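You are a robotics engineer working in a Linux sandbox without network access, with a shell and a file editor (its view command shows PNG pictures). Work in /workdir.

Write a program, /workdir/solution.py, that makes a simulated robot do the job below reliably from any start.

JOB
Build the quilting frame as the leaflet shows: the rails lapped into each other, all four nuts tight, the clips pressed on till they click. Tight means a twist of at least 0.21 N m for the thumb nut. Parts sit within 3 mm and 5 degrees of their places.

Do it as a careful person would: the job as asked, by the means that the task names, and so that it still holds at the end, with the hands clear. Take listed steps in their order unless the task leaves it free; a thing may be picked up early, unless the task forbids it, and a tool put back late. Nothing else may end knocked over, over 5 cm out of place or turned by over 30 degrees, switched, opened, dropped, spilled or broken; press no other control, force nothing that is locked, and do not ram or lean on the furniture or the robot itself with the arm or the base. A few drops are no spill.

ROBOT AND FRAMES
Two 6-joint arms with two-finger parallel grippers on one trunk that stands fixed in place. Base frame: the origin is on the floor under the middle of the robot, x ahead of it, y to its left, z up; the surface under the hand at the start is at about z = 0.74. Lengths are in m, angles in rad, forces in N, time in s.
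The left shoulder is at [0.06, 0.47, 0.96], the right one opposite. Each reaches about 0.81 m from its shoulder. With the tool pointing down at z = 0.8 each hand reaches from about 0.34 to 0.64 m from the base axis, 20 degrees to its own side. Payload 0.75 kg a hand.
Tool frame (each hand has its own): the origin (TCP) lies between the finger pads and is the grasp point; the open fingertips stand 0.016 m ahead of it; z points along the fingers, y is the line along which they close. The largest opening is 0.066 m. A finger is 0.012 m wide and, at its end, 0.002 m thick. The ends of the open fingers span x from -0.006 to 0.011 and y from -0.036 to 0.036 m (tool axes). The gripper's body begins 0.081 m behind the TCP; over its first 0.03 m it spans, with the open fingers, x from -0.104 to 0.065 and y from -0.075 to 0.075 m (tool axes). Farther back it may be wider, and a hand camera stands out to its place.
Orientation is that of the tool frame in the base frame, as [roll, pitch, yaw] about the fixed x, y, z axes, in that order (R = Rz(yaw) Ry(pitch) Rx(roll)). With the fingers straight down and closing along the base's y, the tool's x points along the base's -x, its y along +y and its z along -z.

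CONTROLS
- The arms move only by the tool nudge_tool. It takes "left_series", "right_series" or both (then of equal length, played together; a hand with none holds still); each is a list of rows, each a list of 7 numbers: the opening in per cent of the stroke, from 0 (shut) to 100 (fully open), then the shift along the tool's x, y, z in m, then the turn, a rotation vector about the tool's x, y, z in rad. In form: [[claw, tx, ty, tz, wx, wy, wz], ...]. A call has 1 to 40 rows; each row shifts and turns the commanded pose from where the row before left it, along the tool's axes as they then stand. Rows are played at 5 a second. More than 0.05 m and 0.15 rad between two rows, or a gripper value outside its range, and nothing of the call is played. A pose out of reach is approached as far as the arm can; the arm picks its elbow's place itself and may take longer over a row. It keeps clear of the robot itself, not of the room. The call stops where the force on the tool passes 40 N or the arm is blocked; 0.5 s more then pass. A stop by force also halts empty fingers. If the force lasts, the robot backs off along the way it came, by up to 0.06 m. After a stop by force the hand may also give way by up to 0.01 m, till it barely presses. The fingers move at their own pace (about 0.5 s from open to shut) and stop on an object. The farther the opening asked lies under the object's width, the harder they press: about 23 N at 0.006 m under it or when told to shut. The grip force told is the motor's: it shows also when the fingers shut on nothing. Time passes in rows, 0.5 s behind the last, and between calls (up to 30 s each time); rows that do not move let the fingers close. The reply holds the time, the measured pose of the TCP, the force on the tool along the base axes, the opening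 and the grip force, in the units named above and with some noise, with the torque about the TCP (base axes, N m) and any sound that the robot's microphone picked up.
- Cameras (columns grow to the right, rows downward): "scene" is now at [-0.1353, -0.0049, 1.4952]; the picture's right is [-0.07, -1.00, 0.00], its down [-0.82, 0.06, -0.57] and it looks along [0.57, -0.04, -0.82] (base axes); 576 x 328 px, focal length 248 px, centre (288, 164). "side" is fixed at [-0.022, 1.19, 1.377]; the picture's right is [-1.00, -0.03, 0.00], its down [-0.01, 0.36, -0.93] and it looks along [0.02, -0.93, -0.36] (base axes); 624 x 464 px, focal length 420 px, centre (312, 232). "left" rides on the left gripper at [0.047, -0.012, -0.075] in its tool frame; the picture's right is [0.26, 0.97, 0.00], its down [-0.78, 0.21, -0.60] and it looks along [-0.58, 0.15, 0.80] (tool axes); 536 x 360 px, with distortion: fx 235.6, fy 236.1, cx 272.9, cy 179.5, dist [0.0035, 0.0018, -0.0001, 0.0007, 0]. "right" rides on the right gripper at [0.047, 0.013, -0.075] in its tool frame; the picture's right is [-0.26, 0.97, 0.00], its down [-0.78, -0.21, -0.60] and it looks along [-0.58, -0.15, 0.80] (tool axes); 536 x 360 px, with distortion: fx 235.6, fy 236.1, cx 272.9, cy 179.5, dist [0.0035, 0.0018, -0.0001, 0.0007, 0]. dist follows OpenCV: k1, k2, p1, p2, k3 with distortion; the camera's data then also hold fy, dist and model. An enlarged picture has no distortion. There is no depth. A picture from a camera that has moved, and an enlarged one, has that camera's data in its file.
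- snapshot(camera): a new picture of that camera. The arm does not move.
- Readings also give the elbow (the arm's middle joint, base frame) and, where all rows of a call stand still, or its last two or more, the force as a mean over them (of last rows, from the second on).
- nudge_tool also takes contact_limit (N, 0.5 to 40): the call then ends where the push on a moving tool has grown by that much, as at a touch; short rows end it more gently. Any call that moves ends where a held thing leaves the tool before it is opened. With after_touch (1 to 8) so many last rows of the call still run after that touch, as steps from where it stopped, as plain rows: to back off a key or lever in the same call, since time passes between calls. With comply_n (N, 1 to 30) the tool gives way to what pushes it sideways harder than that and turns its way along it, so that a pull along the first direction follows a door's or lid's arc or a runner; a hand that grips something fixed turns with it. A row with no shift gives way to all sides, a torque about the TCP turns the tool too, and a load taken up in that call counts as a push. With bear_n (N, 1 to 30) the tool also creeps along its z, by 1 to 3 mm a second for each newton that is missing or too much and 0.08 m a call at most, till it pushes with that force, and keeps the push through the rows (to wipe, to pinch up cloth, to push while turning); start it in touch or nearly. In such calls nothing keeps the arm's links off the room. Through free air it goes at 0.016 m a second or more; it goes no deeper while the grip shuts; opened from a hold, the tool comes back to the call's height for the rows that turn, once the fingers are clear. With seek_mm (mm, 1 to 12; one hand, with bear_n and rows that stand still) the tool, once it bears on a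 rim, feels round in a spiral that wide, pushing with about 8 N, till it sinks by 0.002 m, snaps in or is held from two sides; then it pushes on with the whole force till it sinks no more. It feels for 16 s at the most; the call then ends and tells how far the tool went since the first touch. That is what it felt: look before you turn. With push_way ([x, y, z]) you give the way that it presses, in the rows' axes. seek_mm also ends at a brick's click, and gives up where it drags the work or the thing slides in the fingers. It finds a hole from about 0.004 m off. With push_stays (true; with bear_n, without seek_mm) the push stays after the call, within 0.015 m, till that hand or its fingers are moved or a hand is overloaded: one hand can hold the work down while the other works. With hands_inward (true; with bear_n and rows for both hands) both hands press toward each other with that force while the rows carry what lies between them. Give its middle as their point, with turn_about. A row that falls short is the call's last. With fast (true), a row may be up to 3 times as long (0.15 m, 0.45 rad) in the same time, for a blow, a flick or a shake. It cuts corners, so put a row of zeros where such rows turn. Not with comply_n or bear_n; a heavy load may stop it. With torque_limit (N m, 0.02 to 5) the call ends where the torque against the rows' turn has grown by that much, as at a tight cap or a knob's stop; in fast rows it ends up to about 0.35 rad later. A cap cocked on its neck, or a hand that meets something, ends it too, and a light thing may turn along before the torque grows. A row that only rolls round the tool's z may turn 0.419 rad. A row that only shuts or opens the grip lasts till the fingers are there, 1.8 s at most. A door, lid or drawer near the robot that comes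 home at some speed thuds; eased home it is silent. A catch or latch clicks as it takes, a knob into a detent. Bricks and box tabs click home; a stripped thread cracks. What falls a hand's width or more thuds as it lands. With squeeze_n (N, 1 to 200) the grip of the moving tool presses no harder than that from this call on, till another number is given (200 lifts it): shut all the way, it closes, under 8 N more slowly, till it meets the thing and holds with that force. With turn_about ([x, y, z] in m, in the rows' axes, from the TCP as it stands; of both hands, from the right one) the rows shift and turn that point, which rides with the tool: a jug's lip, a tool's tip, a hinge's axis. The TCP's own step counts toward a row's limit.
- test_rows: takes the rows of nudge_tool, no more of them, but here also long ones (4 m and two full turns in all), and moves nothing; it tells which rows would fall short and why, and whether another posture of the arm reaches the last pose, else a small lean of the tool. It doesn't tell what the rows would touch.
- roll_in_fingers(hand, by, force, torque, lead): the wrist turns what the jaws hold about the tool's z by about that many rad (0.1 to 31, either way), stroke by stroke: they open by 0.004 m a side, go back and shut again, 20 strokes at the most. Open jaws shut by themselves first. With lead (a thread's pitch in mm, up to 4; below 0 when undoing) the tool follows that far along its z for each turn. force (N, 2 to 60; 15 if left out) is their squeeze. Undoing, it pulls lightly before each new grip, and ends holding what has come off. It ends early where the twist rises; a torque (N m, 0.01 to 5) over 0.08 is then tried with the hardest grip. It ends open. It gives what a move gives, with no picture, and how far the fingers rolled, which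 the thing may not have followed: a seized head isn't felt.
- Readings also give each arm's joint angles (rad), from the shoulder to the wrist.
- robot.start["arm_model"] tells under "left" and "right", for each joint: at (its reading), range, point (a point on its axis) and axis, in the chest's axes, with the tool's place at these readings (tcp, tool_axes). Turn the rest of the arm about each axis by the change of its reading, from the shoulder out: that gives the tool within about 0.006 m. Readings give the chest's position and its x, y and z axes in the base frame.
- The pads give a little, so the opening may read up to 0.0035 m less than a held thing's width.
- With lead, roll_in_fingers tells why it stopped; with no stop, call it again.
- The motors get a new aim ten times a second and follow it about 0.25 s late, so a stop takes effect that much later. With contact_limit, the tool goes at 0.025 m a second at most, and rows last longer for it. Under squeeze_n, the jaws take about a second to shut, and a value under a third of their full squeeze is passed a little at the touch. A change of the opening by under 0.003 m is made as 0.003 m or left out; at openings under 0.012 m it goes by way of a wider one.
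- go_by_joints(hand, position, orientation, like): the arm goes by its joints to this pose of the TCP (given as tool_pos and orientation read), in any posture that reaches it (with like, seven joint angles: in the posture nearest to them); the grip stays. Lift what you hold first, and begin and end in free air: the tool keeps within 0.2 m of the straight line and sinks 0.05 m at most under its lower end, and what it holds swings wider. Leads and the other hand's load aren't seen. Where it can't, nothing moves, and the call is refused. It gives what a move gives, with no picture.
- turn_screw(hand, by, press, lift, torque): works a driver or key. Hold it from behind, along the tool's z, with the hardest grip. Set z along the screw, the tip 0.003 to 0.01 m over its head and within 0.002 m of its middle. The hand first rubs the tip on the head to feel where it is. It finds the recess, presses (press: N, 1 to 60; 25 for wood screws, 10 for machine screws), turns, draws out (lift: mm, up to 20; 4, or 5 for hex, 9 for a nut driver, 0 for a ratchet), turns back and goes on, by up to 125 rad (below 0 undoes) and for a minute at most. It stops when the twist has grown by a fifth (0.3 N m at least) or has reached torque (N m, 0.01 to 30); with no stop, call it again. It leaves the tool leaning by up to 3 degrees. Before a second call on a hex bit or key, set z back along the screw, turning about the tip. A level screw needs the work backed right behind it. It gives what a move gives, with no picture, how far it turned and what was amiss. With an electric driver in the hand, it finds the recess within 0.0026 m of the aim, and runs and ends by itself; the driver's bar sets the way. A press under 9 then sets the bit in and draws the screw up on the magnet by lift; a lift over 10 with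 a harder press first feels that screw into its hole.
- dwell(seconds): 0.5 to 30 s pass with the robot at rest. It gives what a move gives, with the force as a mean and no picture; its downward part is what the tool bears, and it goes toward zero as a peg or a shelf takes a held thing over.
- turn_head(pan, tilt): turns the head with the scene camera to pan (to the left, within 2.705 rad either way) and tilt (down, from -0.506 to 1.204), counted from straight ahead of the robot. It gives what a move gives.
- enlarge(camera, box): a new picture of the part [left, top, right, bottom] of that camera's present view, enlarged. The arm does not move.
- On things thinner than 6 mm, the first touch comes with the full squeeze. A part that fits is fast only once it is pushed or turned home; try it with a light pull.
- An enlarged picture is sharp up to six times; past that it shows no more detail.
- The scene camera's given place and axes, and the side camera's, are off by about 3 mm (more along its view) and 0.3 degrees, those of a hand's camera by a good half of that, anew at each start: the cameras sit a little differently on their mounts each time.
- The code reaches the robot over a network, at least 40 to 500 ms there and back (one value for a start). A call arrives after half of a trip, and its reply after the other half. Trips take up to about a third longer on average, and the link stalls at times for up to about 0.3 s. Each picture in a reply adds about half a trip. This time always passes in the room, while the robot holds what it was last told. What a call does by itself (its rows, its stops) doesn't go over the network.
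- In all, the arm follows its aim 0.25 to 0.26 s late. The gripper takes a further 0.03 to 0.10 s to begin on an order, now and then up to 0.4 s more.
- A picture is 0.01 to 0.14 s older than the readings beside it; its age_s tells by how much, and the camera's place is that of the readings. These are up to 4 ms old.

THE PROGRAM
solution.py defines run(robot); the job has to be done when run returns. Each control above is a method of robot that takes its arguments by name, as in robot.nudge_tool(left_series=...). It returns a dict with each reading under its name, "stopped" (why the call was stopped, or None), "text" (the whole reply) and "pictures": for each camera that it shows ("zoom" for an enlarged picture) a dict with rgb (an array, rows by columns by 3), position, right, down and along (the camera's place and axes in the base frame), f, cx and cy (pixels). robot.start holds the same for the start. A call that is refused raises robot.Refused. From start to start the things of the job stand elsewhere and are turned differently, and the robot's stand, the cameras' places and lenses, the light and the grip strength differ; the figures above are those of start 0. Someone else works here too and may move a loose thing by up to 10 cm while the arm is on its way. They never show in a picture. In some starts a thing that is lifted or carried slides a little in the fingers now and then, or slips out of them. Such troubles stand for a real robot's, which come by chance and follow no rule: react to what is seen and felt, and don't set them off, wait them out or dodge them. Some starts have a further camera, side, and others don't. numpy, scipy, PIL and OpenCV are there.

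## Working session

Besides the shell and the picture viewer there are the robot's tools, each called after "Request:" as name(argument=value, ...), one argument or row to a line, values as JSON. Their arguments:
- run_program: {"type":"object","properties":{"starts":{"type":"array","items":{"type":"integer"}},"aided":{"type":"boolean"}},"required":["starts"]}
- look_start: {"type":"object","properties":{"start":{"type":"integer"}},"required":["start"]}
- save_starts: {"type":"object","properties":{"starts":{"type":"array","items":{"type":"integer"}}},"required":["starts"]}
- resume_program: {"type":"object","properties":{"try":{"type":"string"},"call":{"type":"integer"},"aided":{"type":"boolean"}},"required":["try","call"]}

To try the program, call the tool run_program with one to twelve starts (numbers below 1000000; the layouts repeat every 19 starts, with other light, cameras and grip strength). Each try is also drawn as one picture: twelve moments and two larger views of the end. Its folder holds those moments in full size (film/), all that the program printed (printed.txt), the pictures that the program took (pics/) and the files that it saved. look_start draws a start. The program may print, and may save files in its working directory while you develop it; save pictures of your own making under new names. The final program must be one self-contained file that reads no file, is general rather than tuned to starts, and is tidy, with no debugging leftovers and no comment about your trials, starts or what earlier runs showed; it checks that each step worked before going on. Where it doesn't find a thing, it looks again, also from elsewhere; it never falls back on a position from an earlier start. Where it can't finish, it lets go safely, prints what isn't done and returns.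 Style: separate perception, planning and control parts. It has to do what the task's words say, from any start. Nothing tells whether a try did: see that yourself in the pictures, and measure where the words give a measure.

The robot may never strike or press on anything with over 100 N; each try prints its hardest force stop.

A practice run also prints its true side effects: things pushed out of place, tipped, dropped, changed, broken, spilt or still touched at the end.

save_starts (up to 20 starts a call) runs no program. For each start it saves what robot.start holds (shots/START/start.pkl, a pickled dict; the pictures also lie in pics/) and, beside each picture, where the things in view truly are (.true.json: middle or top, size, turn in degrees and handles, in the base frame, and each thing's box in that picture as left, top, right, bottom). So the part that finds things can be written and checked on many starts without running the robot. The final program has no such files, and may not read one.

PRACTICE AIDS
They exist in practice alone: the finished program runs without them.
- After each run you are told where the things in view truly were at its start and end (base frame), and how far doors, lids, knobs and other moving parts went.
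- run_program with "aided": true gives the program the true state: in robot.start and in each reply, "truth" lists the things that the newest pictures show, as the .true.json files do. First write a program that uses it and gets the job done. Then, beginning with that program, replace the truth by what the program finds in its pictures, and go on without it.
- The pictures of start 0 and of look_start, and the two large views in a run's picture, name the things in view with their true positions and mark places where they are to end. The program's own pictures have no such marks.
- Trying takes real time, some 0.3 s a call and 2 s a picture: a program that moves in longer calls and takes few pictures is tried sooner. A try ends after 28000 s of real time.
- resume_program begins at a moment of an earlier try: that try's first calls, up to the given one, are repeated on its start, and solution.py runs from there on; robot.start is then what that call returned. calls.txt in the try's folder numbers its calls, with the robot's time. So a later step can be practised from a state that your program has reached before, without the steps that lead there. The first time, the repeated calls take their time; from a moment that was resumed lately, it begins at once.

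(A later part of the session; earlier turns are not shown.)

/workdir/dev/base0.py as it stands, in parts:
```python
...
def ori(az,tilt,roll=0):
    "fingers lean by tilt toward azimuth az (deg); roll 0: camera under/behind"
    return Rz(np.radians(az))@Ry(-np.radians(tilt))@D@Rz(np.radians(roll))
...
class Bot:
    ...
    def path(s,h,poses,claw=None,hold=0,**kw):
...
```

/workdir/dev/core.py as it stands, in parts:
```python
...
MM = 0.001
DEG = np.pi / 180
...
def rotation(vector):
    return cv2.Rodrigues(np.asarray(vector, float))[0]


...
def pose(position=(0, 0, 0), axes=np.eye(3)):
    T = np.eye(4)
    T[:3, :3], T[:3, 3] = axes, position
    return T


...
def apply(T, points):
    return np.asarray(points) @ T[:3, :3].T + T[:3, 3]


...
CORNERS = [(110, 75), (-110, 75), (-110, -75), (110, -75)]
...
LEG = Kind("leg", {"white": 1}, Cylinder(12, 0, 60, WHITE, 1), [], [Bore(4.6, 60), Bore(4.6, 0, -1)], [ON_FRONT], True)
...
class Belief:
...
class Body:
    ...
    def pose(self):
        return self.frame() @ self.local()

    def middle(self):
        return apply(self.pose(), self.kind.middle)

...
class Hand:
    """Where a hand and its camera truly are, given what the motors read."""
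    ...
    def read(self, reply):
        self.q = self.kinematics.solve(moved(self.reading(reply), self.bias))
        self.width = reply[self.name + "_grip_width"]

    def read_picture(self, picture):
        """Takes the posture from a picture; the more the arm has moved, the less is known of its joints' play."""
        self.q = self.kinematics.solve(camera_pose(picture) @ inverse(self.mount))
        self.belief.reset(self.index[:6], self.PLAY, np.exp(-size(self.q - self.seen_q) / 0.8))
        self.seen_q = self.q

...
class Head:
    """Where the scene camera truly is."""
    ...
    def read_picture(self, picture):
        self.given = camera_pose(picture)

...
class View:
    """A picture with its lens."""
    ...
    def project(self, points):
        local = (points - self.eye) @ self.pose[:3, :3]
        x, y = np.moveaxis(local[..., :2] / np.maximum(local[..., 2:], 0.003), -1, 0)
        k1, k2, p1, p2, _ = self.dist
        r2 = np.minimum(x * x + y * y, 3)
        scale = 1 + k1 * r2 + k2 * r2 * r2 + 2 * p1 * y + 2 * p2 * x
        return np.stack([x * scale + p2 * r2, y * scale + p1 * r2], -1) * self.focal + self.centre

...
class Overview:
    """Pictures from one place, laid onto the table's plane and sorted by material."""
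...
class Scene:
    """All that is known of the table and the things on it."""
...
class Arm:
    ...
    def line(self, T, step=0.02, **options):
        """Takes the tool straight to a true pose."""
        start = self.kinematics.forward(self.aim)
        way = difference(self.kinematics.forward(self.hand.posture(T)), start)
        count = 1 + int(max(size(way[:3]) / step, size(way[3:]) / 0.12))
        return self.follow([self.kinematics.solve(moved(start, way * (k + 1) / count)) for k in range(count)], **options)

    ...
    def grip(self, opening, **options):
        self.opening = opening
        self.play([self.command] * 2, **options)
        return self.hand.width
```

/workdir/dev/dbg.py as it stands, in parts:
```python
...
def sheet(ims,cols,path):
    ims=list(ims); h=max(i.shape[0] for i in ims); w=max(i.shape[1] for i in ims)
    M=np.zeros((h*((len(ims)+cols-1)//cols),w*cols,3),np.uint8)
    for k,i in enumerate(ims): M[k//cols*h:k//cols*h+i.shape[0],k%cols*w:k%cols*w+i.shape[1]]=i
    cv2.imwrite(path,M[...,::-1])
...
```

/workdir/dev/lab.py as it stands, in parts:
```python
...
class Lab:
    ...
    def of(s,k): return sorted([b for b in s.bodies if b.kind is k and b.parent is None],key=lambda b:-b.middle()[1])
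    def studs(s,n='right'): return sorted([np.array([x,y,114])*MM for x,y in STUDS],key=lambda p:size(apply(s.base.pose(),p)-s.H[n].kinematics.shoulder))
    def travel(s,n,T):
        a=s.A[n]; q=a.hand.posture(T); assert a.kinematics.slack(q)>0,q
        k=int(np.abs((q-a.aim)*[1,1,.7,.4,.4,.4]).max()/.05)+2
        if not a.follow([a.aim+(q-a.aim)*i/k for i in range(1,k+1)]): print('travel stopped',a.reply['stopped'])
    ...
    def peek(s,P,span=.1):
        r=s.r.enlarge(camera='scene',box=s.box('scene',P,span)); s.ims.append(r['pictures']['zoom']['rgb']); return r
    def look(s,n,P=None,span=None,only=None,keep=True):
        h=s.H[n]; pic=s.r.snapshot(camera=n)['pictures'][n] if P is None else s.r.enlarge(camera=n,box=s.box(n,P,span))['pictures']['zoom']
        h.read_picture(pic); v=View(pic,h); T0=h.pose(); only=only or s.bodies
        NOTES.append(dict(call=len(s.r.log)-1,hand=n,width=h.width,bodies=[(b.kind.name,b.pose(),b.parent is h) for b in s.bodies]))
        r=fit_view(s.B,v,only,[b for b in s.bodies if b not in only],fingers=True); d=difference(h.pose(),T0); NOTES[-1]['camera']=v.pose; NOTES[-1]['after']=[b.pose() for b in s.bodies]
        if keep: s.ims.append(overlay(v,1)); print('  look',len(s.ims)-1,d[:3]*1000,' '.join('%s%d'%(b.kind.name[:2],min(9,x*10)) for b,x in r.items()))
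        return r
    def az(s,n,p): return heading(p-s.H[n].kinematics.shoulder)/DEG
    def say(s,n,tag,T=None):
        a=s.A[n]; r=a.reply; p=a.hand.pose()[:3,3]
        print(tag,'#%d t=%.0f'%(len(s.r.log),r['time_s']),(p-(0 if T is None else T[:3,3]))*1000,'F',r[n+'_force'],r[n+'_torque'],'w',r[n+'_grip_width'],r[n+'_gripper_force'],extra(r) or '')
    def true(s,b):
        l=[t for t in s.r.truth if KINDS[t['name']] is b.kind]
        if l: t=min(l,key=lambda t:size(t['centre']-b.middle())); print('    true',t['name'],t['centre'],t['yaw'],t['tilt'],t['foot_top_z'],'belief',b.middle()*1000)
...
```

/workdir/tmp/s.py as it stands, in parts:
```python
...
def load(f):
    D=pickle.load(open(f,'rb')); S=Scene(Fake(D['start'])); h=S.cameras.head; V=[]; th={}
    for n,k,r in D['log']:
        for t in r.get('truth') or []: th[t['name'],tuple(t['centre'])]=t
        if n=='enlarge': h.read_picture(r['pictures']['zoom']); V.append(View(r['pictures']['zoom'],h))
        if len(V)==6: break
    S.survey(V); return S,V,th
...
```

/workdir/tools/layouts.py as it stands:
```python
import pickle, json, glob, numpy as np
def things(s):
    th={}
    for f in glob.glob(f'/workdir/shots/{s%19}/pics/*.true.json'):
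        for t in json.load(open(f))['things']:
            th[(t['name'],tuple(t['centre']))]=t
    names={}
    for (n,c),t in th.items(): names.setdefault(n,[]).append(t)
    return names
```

View /workdir/tmp/a.png

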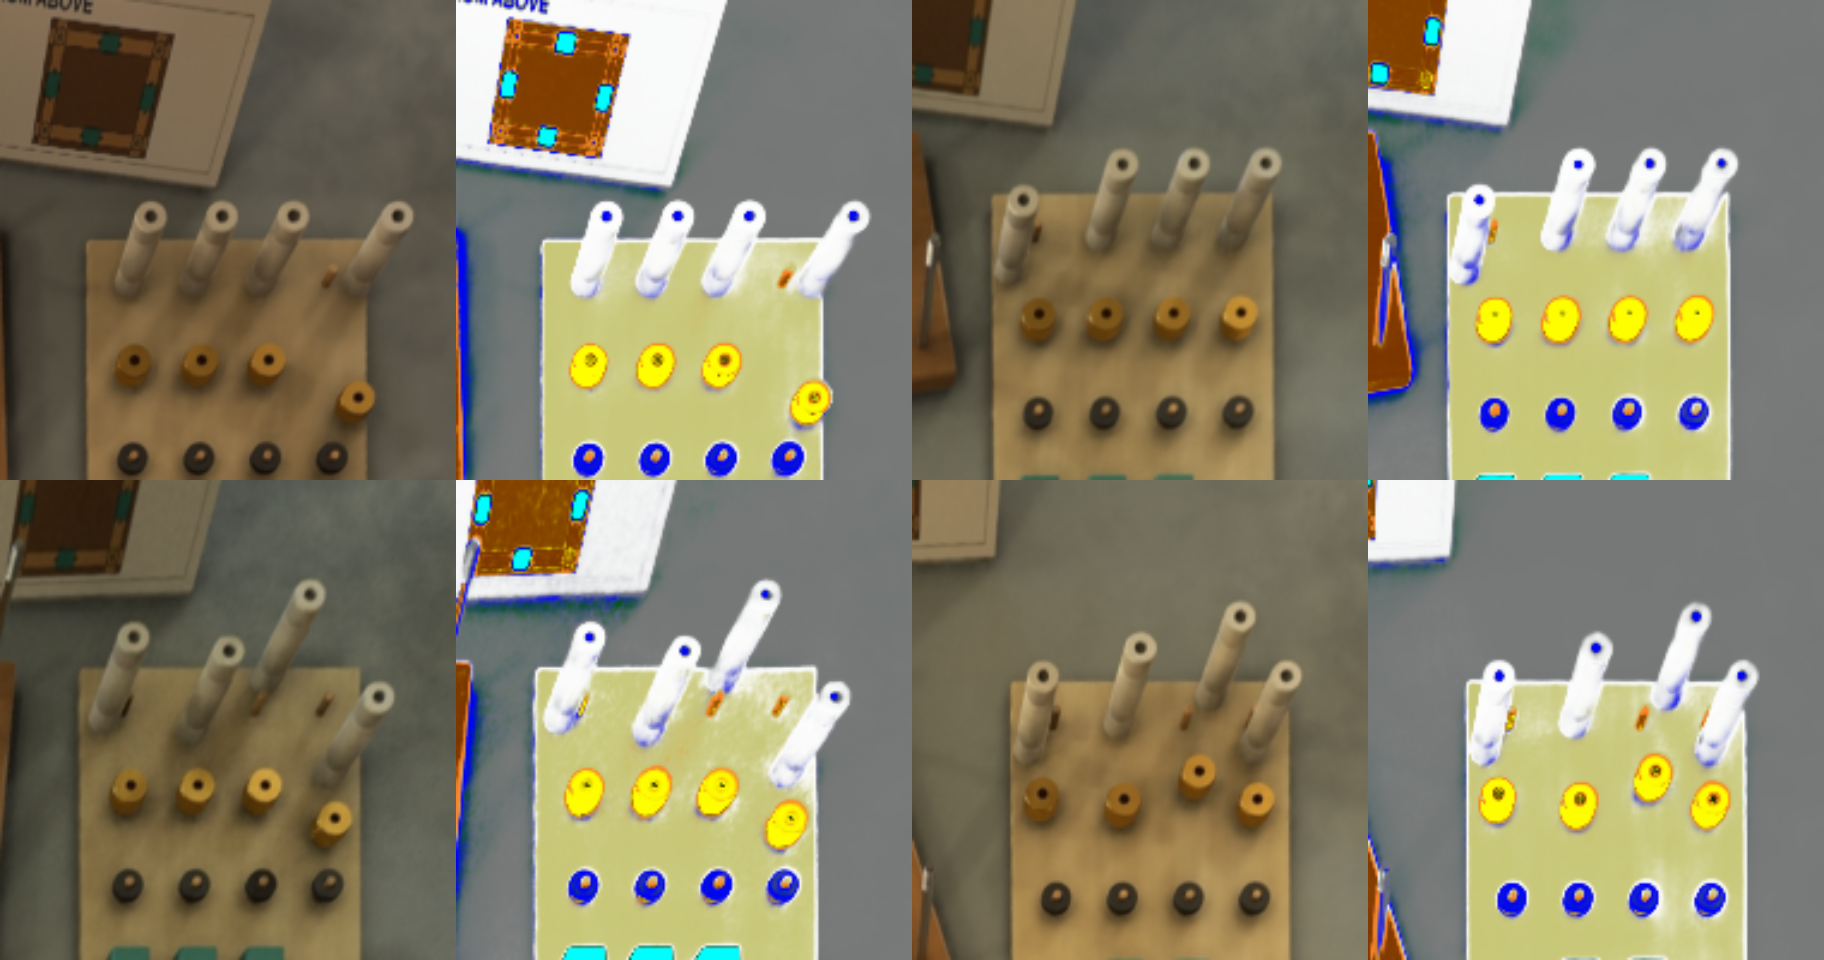

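```bash
cd /workdir && cat > tmp/r.py <<'E'
import sys; sys.path[:0]=['tmp']
from s import *
import core
ims=[]
_c=Scene.confirm; _f=Scene.fit; _m=Overview.match
def fit(self,view,bodies=None):
    r=_f(self,view,bodies)
    if bodies and 'leg' in bodies[0].kind.name: print('     share',list(r.values()),bodies[0].middle()); 
    return r
def confirm(self,body,poses,views):
    if 'leg' in body.kind.name: print('  ',body.kind.name,'%.2f'%poses[0][0],poses[0][1][:3,3])
    return _c(self,body,poses,views)
def match(s,kind,l,T,cell):
    r=_m(s,kind,l,T,cell)
    if kind is LEG: print('m',cell,T[:3,3],r[0])
    return r
Scene.confirm=confirm; Scene.fit=fit; Overview.match=match
for s in (1,): print(s); load(f'runs/016_start{s}/log.pkl')
E
python3 tmp/r.py
```

```text
1
m (295, 92) [0.7  0.11 0.74] 0.5461906790733337
m (300, 97) [0.69 0.1  0.74] 0.4015331268310547
m (302, 90) [0.71 0.09 0.74] 0.4132704734802246
m (321, 125) [0.64 0.06 0.74] 0.33780989050865173
m (302, 127) [0.63 0.09 0.74] 0.362476110458374
m (498, 111) [ 0.67 -0.28  0.74] 0.4983767867088318
m (491, 110) [ 0.67 -0.27  0.74] 0.5522973537445068
m (328, 127) [0.63 0.04 0.74] 0.23151718080043793
m (415, 102) [ 0.68 -0.12  0.74] 0.5715776681900024
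m (364, 129) [ 0.63 -0.03  0.74] 0.428496778011322
m (377, 98) [ 0.69 -0.05  0.74] 0.4263255000114441
m (406, 101) [ 0.68 -0.11  0.74] 0.38960233330726624
   leg 0.57 [ 0.65 -0.13  0.74]
     share [0.27586206896551724] [ 0.65 -0.13  0.77]
   leg 0.55 [ 0.64 -0.25  0.74]
     share [0.2413793103448276] [ 0.64 -0.25  0.77]
   leg 0.55 [0.68 0.12 0.74]
     share [0.1896551724137931] [0.68 0.12 0.77]
   leg 0.50 [ 0.64 -0.29  0.74]
     share [0.1896551724137931] [ 0.64 -0.29  0.77]
   leg 0.43 [ 0.64 -0.03  0.74]
     share [0.1724137931034483] [ 0.64 -0.03  0.77]
   leg 0.43 [ 0.66 -0.04  0.74]
     share [0.1206896551724138] [ 0.66 -0.04  0.77]
   leg 0.41 [0.68 0.08 0.74]
     share [0.06896551724137931] [0.68 0.08 0.77]
   leg 0.40 [0.68 0.11 0.74]
     share [0.034482758620689655] [0.68 0.11 0.77]
   leg 0.39 [ 0.65 -0.11  0.74]
     share [0.01818181818181818] [ 0.65 -0.11  0.77]
   leg 0.36 [0.66 0.11 0.74]
     share [0.08620689655172414] [0.66 0.11 0.77]
   leg 0.34 [0.66 0.07 0.74]
     share [0.07142857142857142] [0.66 0.07 0.77]
   leg 0.23 [0.61 0.06 0.74]
```

```bash
cd /workdir && cat > tmp/lay.py <<'E'
import sys; sys.path[:0]=['tools','dev']
from layouts import *
from core import *
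np.set_printoptions(precision=2,suppress=True,linewidth=200)
C=np.array(CORNERS)*MM
for s in range(19):
    t=things(s); b=t['frame base'][0]; c=np.array(b['centre'][:2]); yaw=b['yaw']
    w=t.get('washer'); legs=np.median([l['centre'][0] for l in t['turned leg']]); edge=round(((w[0]['centre'][0] if w else legs-.15)-.162)/.05)*.05
    P=c+C@rotation(Z*yaw*DEG)[:2,:2].T
    dR=lambda P:np.linalg.norm(P-[.06,-.47],axis=1); dL=lambda P:np.linalg.norm(P-[.06,.47],axis=1)
    sh=P[:,0].min()-edge-.005; Q=P-[sh,0]
    print(s,c,yaw,'edge %.2f'%edge,'R',np.sort(dR(P)),'best %.2f'%np.minimum(dR(P),dL(P)).max(),'| shift %.2f'%sh,'R',np.sort(dR(Q)),'best %.2f'%np.minimum(dR(Q),dL(Q)).max(),'railsL',np.sort(dL((Q+np.roll(Q,1,0))/2)))
E
python3 tmp/lay.py; cat runs/015_start5/printed.txt | tail -30; ls runs/015_start5 runs/015_start5/film
```

```text
0 [ 0.5 -0.1] -17.0 edge 0.30 R [0.46 0.59 0.59 0.7 ] best 0.70 | shift 0.07 R [0.41 0.53 0.56 0.65] best 0.65 railsL [0.6  0.63 0.73 0.77]
1 [ 0.43 -0.01] 2.0 edge 0.20 R [0.46 0.59 0.62 0.72] best 0.63 | shift 0.11 R [0.41 0.53 0.55 0.65] best 0.55 railsL [0.48 0.51 0.61 0.62]
2 [ 0.48 -0.  ] -159.0 edge 0.25 R [0.49 0.58 0.7  0.76] best 0.70 | shift 0.09 R [0.44 0.54 0.63 0.7 ] best 0.63 railsL [0.5  0.56 0.61 0.65]
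3 [ 0.54 -0.06] -13.0 edge 0.30 R [0.51 0.64 0.65 0.76] best 0.76 | shift 0.11 R [0.44 0.56 0.58 0.68] best 0.68 railsL [0.57 0.6  0.69 0.73]
4 [0.54 0.01] -171.0 edge 0.35 R [0.55 0.65 0.74 0.81] best 0.74 | shift 0.07 R [0.5  0.61 0.68 0.77] best 0.68 railsL [0.56 0.57 0.68 0.69]
5 [ 0.42 -0.1 ] -81.0 edge 0.20 R [0.39 0.53 0.54 0.64] best 0.62 | shift 0.12 R [0.3  0.42 0.49 0.57] best 0.54 railsL [0.51 0.61 0.64 0.73]
6 [0.42 0.05] 103.0 edge 0.20 R [0.51 0.63 0.67 0.76] best 0.63 | shift 0.12 R [0.44 0.55 0.63 0.71] best 0.55 railsL [0.38 0.47 0.51 0.59]
7 [ 0.4  -0.08] 5.0 edge 0.20 R [0.38 0.5  0.56 0.64] best 0.64 | shift 0.07 R [0.34 0.48 0.5  0.6 ] best 0.59 railsL [0.54 0.58 0.66 0.68]
8 [0.52 0.05] 99.0 edge 0.25 R [0.57 0.69 0.72 0.82] best 0.69 | shift 0.18 R [0.46 0.56 0.64 0.72] best 0.56 railsL [0.41 0.48 0.55 0.61]
9 [ 0.45 -0.07] -4.0 edge 0.25 R [0.43 0.56 0.59 0.69] best 0.69 | shift 0.08 R [0.38 0.52 0.52 0.63] best 0.63 railsL [0.57 0.57 0.69 0.69]
10 [ 0.55 -0.  ] -103.0 edge 0.35 R [0.54 0.64 0.74 0.81] best 0.70 | shift 0.10 R [0.48 0.56 0.68 0.74] best 0.62 railsL [0.56 0.56 0.68 0.69]
11 [ 0.46 -0.01] -80.0 edge 0.25 R [0.49 0.62 0.64 0.74] best 0.62 | shift 0.11 R [0.42 0.53 0.59 0.68] best 0.53 railsL [0.45 0.53 0.59 0.66]
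12 [ 0.56 -0.02] -81.0 edge 0.30 R [0.55 0.68 0.69 0.8 ] best 0.69 | shift 0.16 R [0.43 0.56 0.6  0.7 ] best 0.56 railsL [0.49 0.56 0.63 0.69]
13 [ 0.49 -0.08] -90.0 edge 0.30 R [0.45 0.58 0.62 0.71] best 0.67 | shift 0.11 R [0.38 0.49 0.56 0.64] best 0.59 railsL [0.54 0.6  0.67 0.73]
14 [ 0.6  -0.11] 80.0 edge 0.35 R [0.51 0.64 0.68 0.77] best 0.77 | shift 0.15 R [0.39 0.5  0.58 0.66] best 0.66 railsL [0.63 0.65 0.75 0.78]
15 [ 0.57 -0.12] -5.0 edge 0.35 R [0.48 0.59 0.67 0.75] best 0.75 | shift 0.10 R [0.41 0.53 0.58 0.67] best 0.67 railsL [0.65 0.66 0.78 0.79]
16 [0.49 0.05] 17.0 edge 0.30 R [0.54 0.63 0.73 0.81] best 0.73 | shift 0.06 R [0.5  0.61 0.69 0.77] best 0.68 railsL [0.5  0.53 0.62 0.63]
17 [ 0.47 -0.07] -169.0 edge 0.25 R [0.43 0.53 0.63 0.7 ] best 0.67 | shift 0.09 R [0.37 0.49 0.56 0.64] best 0.61 railsL [0.56 0.6  0.67 0.7 ]
18 [ 0.46 -0.  ] 83.0 edge 0.20 R [0.48 0.58 0.67 0.75] best 0.61 | shift 0.16 R [0.39 0.46 0.61 0.65] best 0.49 railsL [0.44 0.49 0.57 0.62]
  look 6 [0.1441 0.125  0.3259] ba9 le9 wa9 wa9 le8 wa9 le4 wa9 th9 th9
    in hand [-0.2637 -0.2401  1.8426  0.3312 -0.3033  0.2679]
  look 7 [-0.0704 -0.0906  0.5119] ba9 le9 wa9 le8 le9 th9 th9
  look 8 [0.2329 0.0419 0.1368] ba9 le9 wa9 th9
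  look 9 [ 0.0919 -0.0098  0.1638] ba9 le9 wa9 le7 le7 th9 th9
  settled 1.31 in 8
down #69 t=81 [-0.1027  0.364  -0.8593] F [-0.2, 0.1, 1.1] [-0.04, 0.01, -0.03] w 0.0212 33.2 ["right joints allow a turn about the tool's z of: [2.967, -2.967]"]
down #70 t=82 [-0.5056 -0.2293 -2.6807] F [-0.9, 0.3, 1.7] [-0.03, 0.05, 0.02] w 0.0212 33.0 ["right joints allow a turn about the tool's z of: [2.967, -2.967]"]
down #71 t=83 [ 0.014   0.2504 -3.6782] F [0.7, -0.2, 1.5] [-0.07, 0.09, -0.04] w 0.0212 33.3 ["right joints allow a turn about the tool's z of: [2.967, -2.967]"]
seated #72 t=84 [  0.5421   0.5928 -17.7327] F [-6.8, -5.4, 23.7] [-0.17, 0.21, -0.08] w 0.0214 33.3 ["right joints allow a turn about the tool's z of: [2.967, -2.967]"]
  look 11 [ 0.2089 -0.033  -0.0866] ba9 le9 wa1 le8 le8 th9 th9
    true washer [0.364, -0.223, 0.822] -74.0 0 [0.82, 0.825] belief [ 363.983  -220.3137  838.9385]
thumb nut
at #86 t=101 [-0.5961 -0.5077 -1.0891] F [0.3, 0.7, 1.1] [-0.1, 0.09, -0.01] w 0.0451 0.0 ["right joints allow a turn about the tool's z of: [2.967, -2.967]"]
shut #87 t=102 [-0.4836 -0.2325 -1.8807] F [2.2, 0.6, 6.2] [-0.02, 0.09, 0.03] w 0.0269 33.0 ["right joints allow a turn about the tool's z of: [2.967, -2.967]"]
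  look 12 [-0.2108  0.2965 -0.2483] ba9 le9 le9 le8 th9 th8
    in hand [-0.235  -0.0194 -1.5957 -0.8294  1.5361  0.2236]
  look 13 [-0.1824  0.155   0.7113] ba9 le9 wa1 le8 le8 th8 th9
  look 14 [ 0.1556  0.0827 -0.0365] ba9 le9 th8
  look 15 [-0.1374 -0.1134  0.2254] ba9 le9 wa3 le8 le9 th9 th9
  settled 0.17 in 2
down #101 t=115 [0.2163 0.1144 0.3604] F [-1.2, -0.8, 8.2] [-0.13, 0.16, -0.03] w 0.0269 33.4 ["right joints allow a turn about the tool's z of: [2.967, -2.967]"]
down #102 t=116 [ 0.2338 -0.4098 -2.1556] F [-0.1, 0.7, 1.0] [-0.1, 0.06, 0.0] w 0.0269 32.9 ["right joints allow a turn about the tool's z of: [2.967, -2.967]"]
down #103 t=116 [ 0.1483 -0.0316 -4.4708] F [0.4, 1.3, -3.2] [-0.02, -0.03, 0.05] w 0.0267 32.4 ["right joints allow a turn about the tool's z of: [2.967, -2.967]"]
roll #104 t=145 [-1.0571 -0.5083 -6.5889] F [0.9, 0.6, -0.2] [0.02, -0.05, 0.02] w 0.0416 0.1 ['fingers rolled: 6.283', 'strokes: 4']
    true thumb nut [0.364, -0.223, 0.855] -93.0 0 [0.847, 0.863] belief [ 362.8418 -221.8937  855.6171]
roll #106 t=180 [-2.354  -0.5443 -8.0935] F [0.3, 0.8, -0.9] [-0.02, -0.05, 0.02] w 0.0626 0.2 ['fingers rolled: 6.283', 'strokes: 4']
    true thumb nut [0.363, -0.223, 0.854] -93.0 0 [0.846, 0.862] belief [ 361.5932 -221.8984  854.1168]
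roll #108 t=217 [-1.834   0.0369 -8.9907] F [-0.3, -0.8, 0.2] [-0.05, 0.09, -0.02] w 0.0626 0.1 ['fingers rolled: 6.283', 'strokes: 4']
    true thumb nut [0.362, -0.223, 0.852] -92.0 0 [0.844, 0.86] belief [ 362.1316 -221.2825  853.2222]
runs/015_start5:
calls.txt
film
film.png
log.pkl
pics
printed.txt
solution.py
v.png

runs/015_start5/film:
00_0s.png
01_14s.png
02_21s.png
03_38s.png
04_49s.png
05_62s.png
06_72s.png
07_83s.png
08_95s.png
09_115s.png
10_180s.png
11_217s.png
```

```bash
cd /workdir && sed -i 's/in STUDS/in CORNERS/' dev/lab.py && cat > solution.py <<'E'
import sys; sys.path.insert(0,'/workdir/dev')
from lab import *
@harness
def run(robot):
    L=Lab(robot,0); n='left'; a=L.A[n]
    for roll,op in((0,.066),(90,.066),(90,.02),(-90,.03)):
        a.opening=op; L.travel(n,pose((.42,.55,.95),ori(35,0,roll)))
        p=robot.start['pictures']['side']; d=np.array([.42,.55,1.05])-p['position']; u,v=np.array([d@p['right'],d@p['down']])/(d@p['along'])*p['f']+[p['cx'],p['cy']]
        robot.enlarge(camera='side',box=[u-100,v-75,u+100,v+75])
    n='right'; a=L.A[n]; st=L.studs()[0]; P=apply(L.base.pose(),st); R=ori(L.az(n,P),0); a.opening=.05
    L.travel(n,pose(P+Z*.07,R)); L.look(n); P=apply(L.base.pose(),st)-Z*.015; a.line(pose(P,R)); a.grip(0); L.say(n,'shut')
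    for k in range(3):
        P=P+[-.03,0,0]; a.line(pose(P,R),.005); L.say(n,'drag',pose(P)); L.peek(P,.4); L.true(L.base)
    a.grip(.05); a.line(pose(P+Z*.1,R))
E
```

```text
(no output)
```

Request:
run_program(
  starts=[0],
  aided=true,
)

```text
start 0: the program ran to its end; ended at 17 s after 9 calls; force stops 0; side effects: none; picture: runs/017_start0/film.png
truly, at the start (base frame, m): frame base middle [0.5, -0.099, 0.797], turned -17.0 degrees; long rail middle [0.536, 0.098, 0.757], turned 4.0 degrees; short rail middle [0.528, 0.206, 0.757], turned 4.0 degrees; long rail middle [0.532, 0.152, 0.757], turned 4.0 degrees; short rail middle [0.524, 0.26, 0.757], turned 4.0 degrees; turned leg middle [0.594, -0.307, 0.778], turned 92.0 degrees; turned leg middle [0.6, -0.36, 0.778], turned 92.0 degrees; washer middle [0.462, -0.373, 0.757], turned -90.0 degrees; turned leg middle [0.628, -0.423, 0.778], turned 119.0 degrees; washer middle [0.462, -0.427, 0.757], turned -90.0 degrees; turned leg middle [0.587, -0.504, 0.778], turned 117.0 degrees; washer middle [0.462, -0.481, 0.757], turned -90.0 degrees; thumb nut middle [0.517, -0.318, 0.756], turned -76.0 degrees; quilt clip middle [0.369, -0.292, 0.756], turned 112.0 degrees; thumb nut middle [0.537, -0.373, 0.756], turned -90.0 degrees; quilt clip middle [0.387, -0.373, 0.756], turned 0.0 degrees
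truly, at the end (base frame, m): frame base middle [0.5, -0.099, 0.797], turned -17.0 degrees; long rail middle [0.536, 0.098, 0.757], turned 4.0 degrees; short rail middle [0.528, 0.206, 0.757], turned 4.0 degrees; long rail middle [0.532, 0.152, 0.757], turned 4.0 degrees; short rail middle [0.524, 0.26, 0.757], turned 4.0 degrees; turned leg middle [0.594, -0.307, 0.778], turned 92.0 degrees; washer middle [0.462, -0.319, 0.757], turned -90.0 degrees; turned leg middle [0.6, -0.36, 0.778], turned 92.0 degrees; washer middle [0.462, -0.373, 0.757], turned -90.0 degrees; turned leg middle [0.628, -0.423, 0.778], turned 119.0 degrees; washer middle [0.462, -0.427, 0.757], turned -90.0 degrees; turned leg middle [0.587, -0.504, 0.778], turned 117.0 degrees; washer middle [0.462, -0.481, 0.757], turned -90.0 degrees; thumb nut middle [0.517, -0.318, 0.756], turned -76.0 degrees; quilt clip middle [0.369, -0.292, 0.756], turned 112.0 degrees; thumb nut middle [0.537, -0.373, 0.756], turned -90.0 degrees
Traceback (most recent call last):
  File "/workdir/dev/dbg.py", line 33, in g
    r=f(**kw); s.log.append((name,kw,r)); s.truth=r.get('truth') or s.truth; return r
Refused: -34.36943921978798 is not a number from 0 to 624
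```

```bash
cd /workdir && sed -i 's/(.42,.55,.95),ori(35,0,roll)/(.36,.4,.95),ori(25,0,roll)/; s/\[.42,.55,1.05\]/[.36,.4,1.05]/; s/u-100,v-75,u+100,v+75/u-90,v-67,u+90,v+67/' solution.py
```

```text
(no output)
```

Request:
run_program(
  starts=[0],
  aided=true,
)

```text
start 0: the program ran to its end; ended at 49 s after 27 calls; force stops 0; side effects: none; picture: runs/018_start0/film.png
truly, at the start (base frame, m): frame base middle [0.5, -0.099, 0.797], turned -17.0 degrees; long rail middle [0.536, 0.098, 0.757], turned 4.0 degrees; short rail middle [0.528, 0.206, 0.757], turned 4.0 degrees; long rail middle [0.532, 0.152, 0.757], turned 4.0 degrees; short rail middle [0.524, 0.26, 0.757], turned 4.0 degrees; turned leg middle [0.594, -0.307, 0.778], turned 92.0 degrees; turned leg middle [0.6, -0.36, 0.778], turned 92.0 degrees; washer middle [0.462, -0.373, 0.757], turned -90.0 degrees; turned leg middle [0.628, -0.423, 0.778], turned 119.0 degrees; washer middle [0.462, -0.427, 0.757], turned -90.0 degrees; turned leg middle [0.587, -0.504, 0.778], turned 117.0 degrees; washer middle [0.462, -0.481, 0.757], turned -90.0 degrees; thumb nut middle [0.517, -0.318, 0.756], turned -76.0 degrees; quilt clip middle [0.369, -0.292, 0.756], turned 112.0 degrees; thumb nut middle [0.537, -0.373, 0.756], turned -90.0 degrees; quilt clip middle [0.387, -0.373, 0.756], turned 0.0 degrees
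truly, at the end (base frame, m): frame base middle [0.426, -0.114, 0.797], turned -25.0 degrees; long rail middle [0.536, 0.098, 0.757], turned 4.0 degrees; short rail middle [0.528, 0.206, 0.757], turned 4.0 degrees; long rail middle [0.532, 0.152, 0.757], turned 4.0 degrees; short rail middle [0.524, 0.26, 0.757], turned 4.0 degrees; turned leg middle [0.594, -0.307, 0.778], turned 92.0 degrees; washer middle [0.462, -0.319, 0.757], turned -90.0 degrees; turned leg middle [0.6, -0.36, 0.778], turned 92.0 degrees; washer middle [0.462, -0.373, 0.757], turned -90.0 degrees; turned leg middle [0.628, -0.423, 0.778], turned 119.0 degrees; washer middle [0.462, -0.427, 0.757], turned -90.0 degrees; turned leg middle [0.587, -0.504, 0.778], turned 117.0 degrees; washer middle [0.462, -0.481, 0.757], turned -90.0 degrees; thumb nut middle [0.517, -0.318, 0.756], turned -76.0 degrees; quilt clip middle [0.369, -0.292, 0.756], turned 112.0 degrees; thumb nut middle [0.537, -0.373, 0.756], turned -90.0 degrees
  look 0 [-1.4  1.5  1. ] ba9 lo9 sh7 lo9 sh9 le7 le8 th8 wa9
shut #19 t=39 [ 373.2 -138.9  837.5] F [-2.2, -1.5, 3.6] [0.06, -0.06, 0.02] w 0.0077 23.2 
drag #20 t=41 [ 7.7 -4.4 -2.4] F [6.2, 3.7, -4.0] [0.06, 0.1, -0.06] w 0.0077 23.0 
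    true frame base [0.48, -0.106, 0.797] -18.0 0 [0.74, 0.854] belief [500.  -99.2 750. ]
drag #22 t=43 [ 6.2 -3.5 -3.1] F [5.7, 3.0, -4.2] [-0.03, 0.06, -0.02] w 0.007 23.5 
    true frame base [0.452, -0.112, 0.797] -23.0 0 [0.74, 0.854] belief [500.  -99.2 750. ]
drag #24 t=45 [ 7.7 -4.  -2.8] F [5.2, 1.6, -3.1] [-0.11, -0.05, -0.03] w 0.0058 22.7 
    true frame base [0.426, -0.114, 0.797] -25.0 0 [0.74, 0.854] belief [500.  -99.2 750. ]
```

```bash
cd /workdir && ls runs/018_start0/pics | tr '\n' ' '; rm -f tmp/a.png; python3 - <<'E'
import sys,pickle; sys.path[:0]=['dev']
from dbg import *
from core import *
D=pickle.load(open('runs/018_start0/log.pkl','rb')); ims=[]; h=Hand(Belief(),'left',D['start'])
for n,k,r in D['log']:
    if 'left_tool_pos' in r: h.read(r)
    if n=='enlarge' and k['camera']=='side':
        H=Head(Belief()); p=r['pictures']['zoom']; H.read_picture(p); v=View(p,H); sc=1.5
        im=cv2.resize((255*(v.rgb/255)**.45).astype(np.uint8),None,fx=sc,fy=sc); T=h.pose(); ax=X if abs(T[0,0])>.7 else Y
        for a in range(-100,101,20):
            for z in range(-200,21,20): cv2.circle(im,tuple((v.project(apply(T,(ax*a+Z*z)*MM))*sc).astype(int)),2 if a and z%100 else 3,(255,0,0) if a>0 else (0,255,0),-1)
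        ims.append(im)
sheet(ims,2,'tmp/a.png')
E
```

```text
000_left.json 000_left.png 000_right.json 000_right.png 000_scene.json 000_scene.png 000_side.json 000_side.png 008_scene.json 008_scene.png 009_zoom.json 009_zoom.png 011_zoom.json 011_zoom.png 014_zoom.json 014_zoom.png 016_zoom.json 016_zoom.png 019_zoom.json 019_zoom.png 022_right.json 022_right.png 027_zoom.json 027_zoom.png 029_zoom.json 029_zoom.png 031_zoom.json 031_zoom.png 
```

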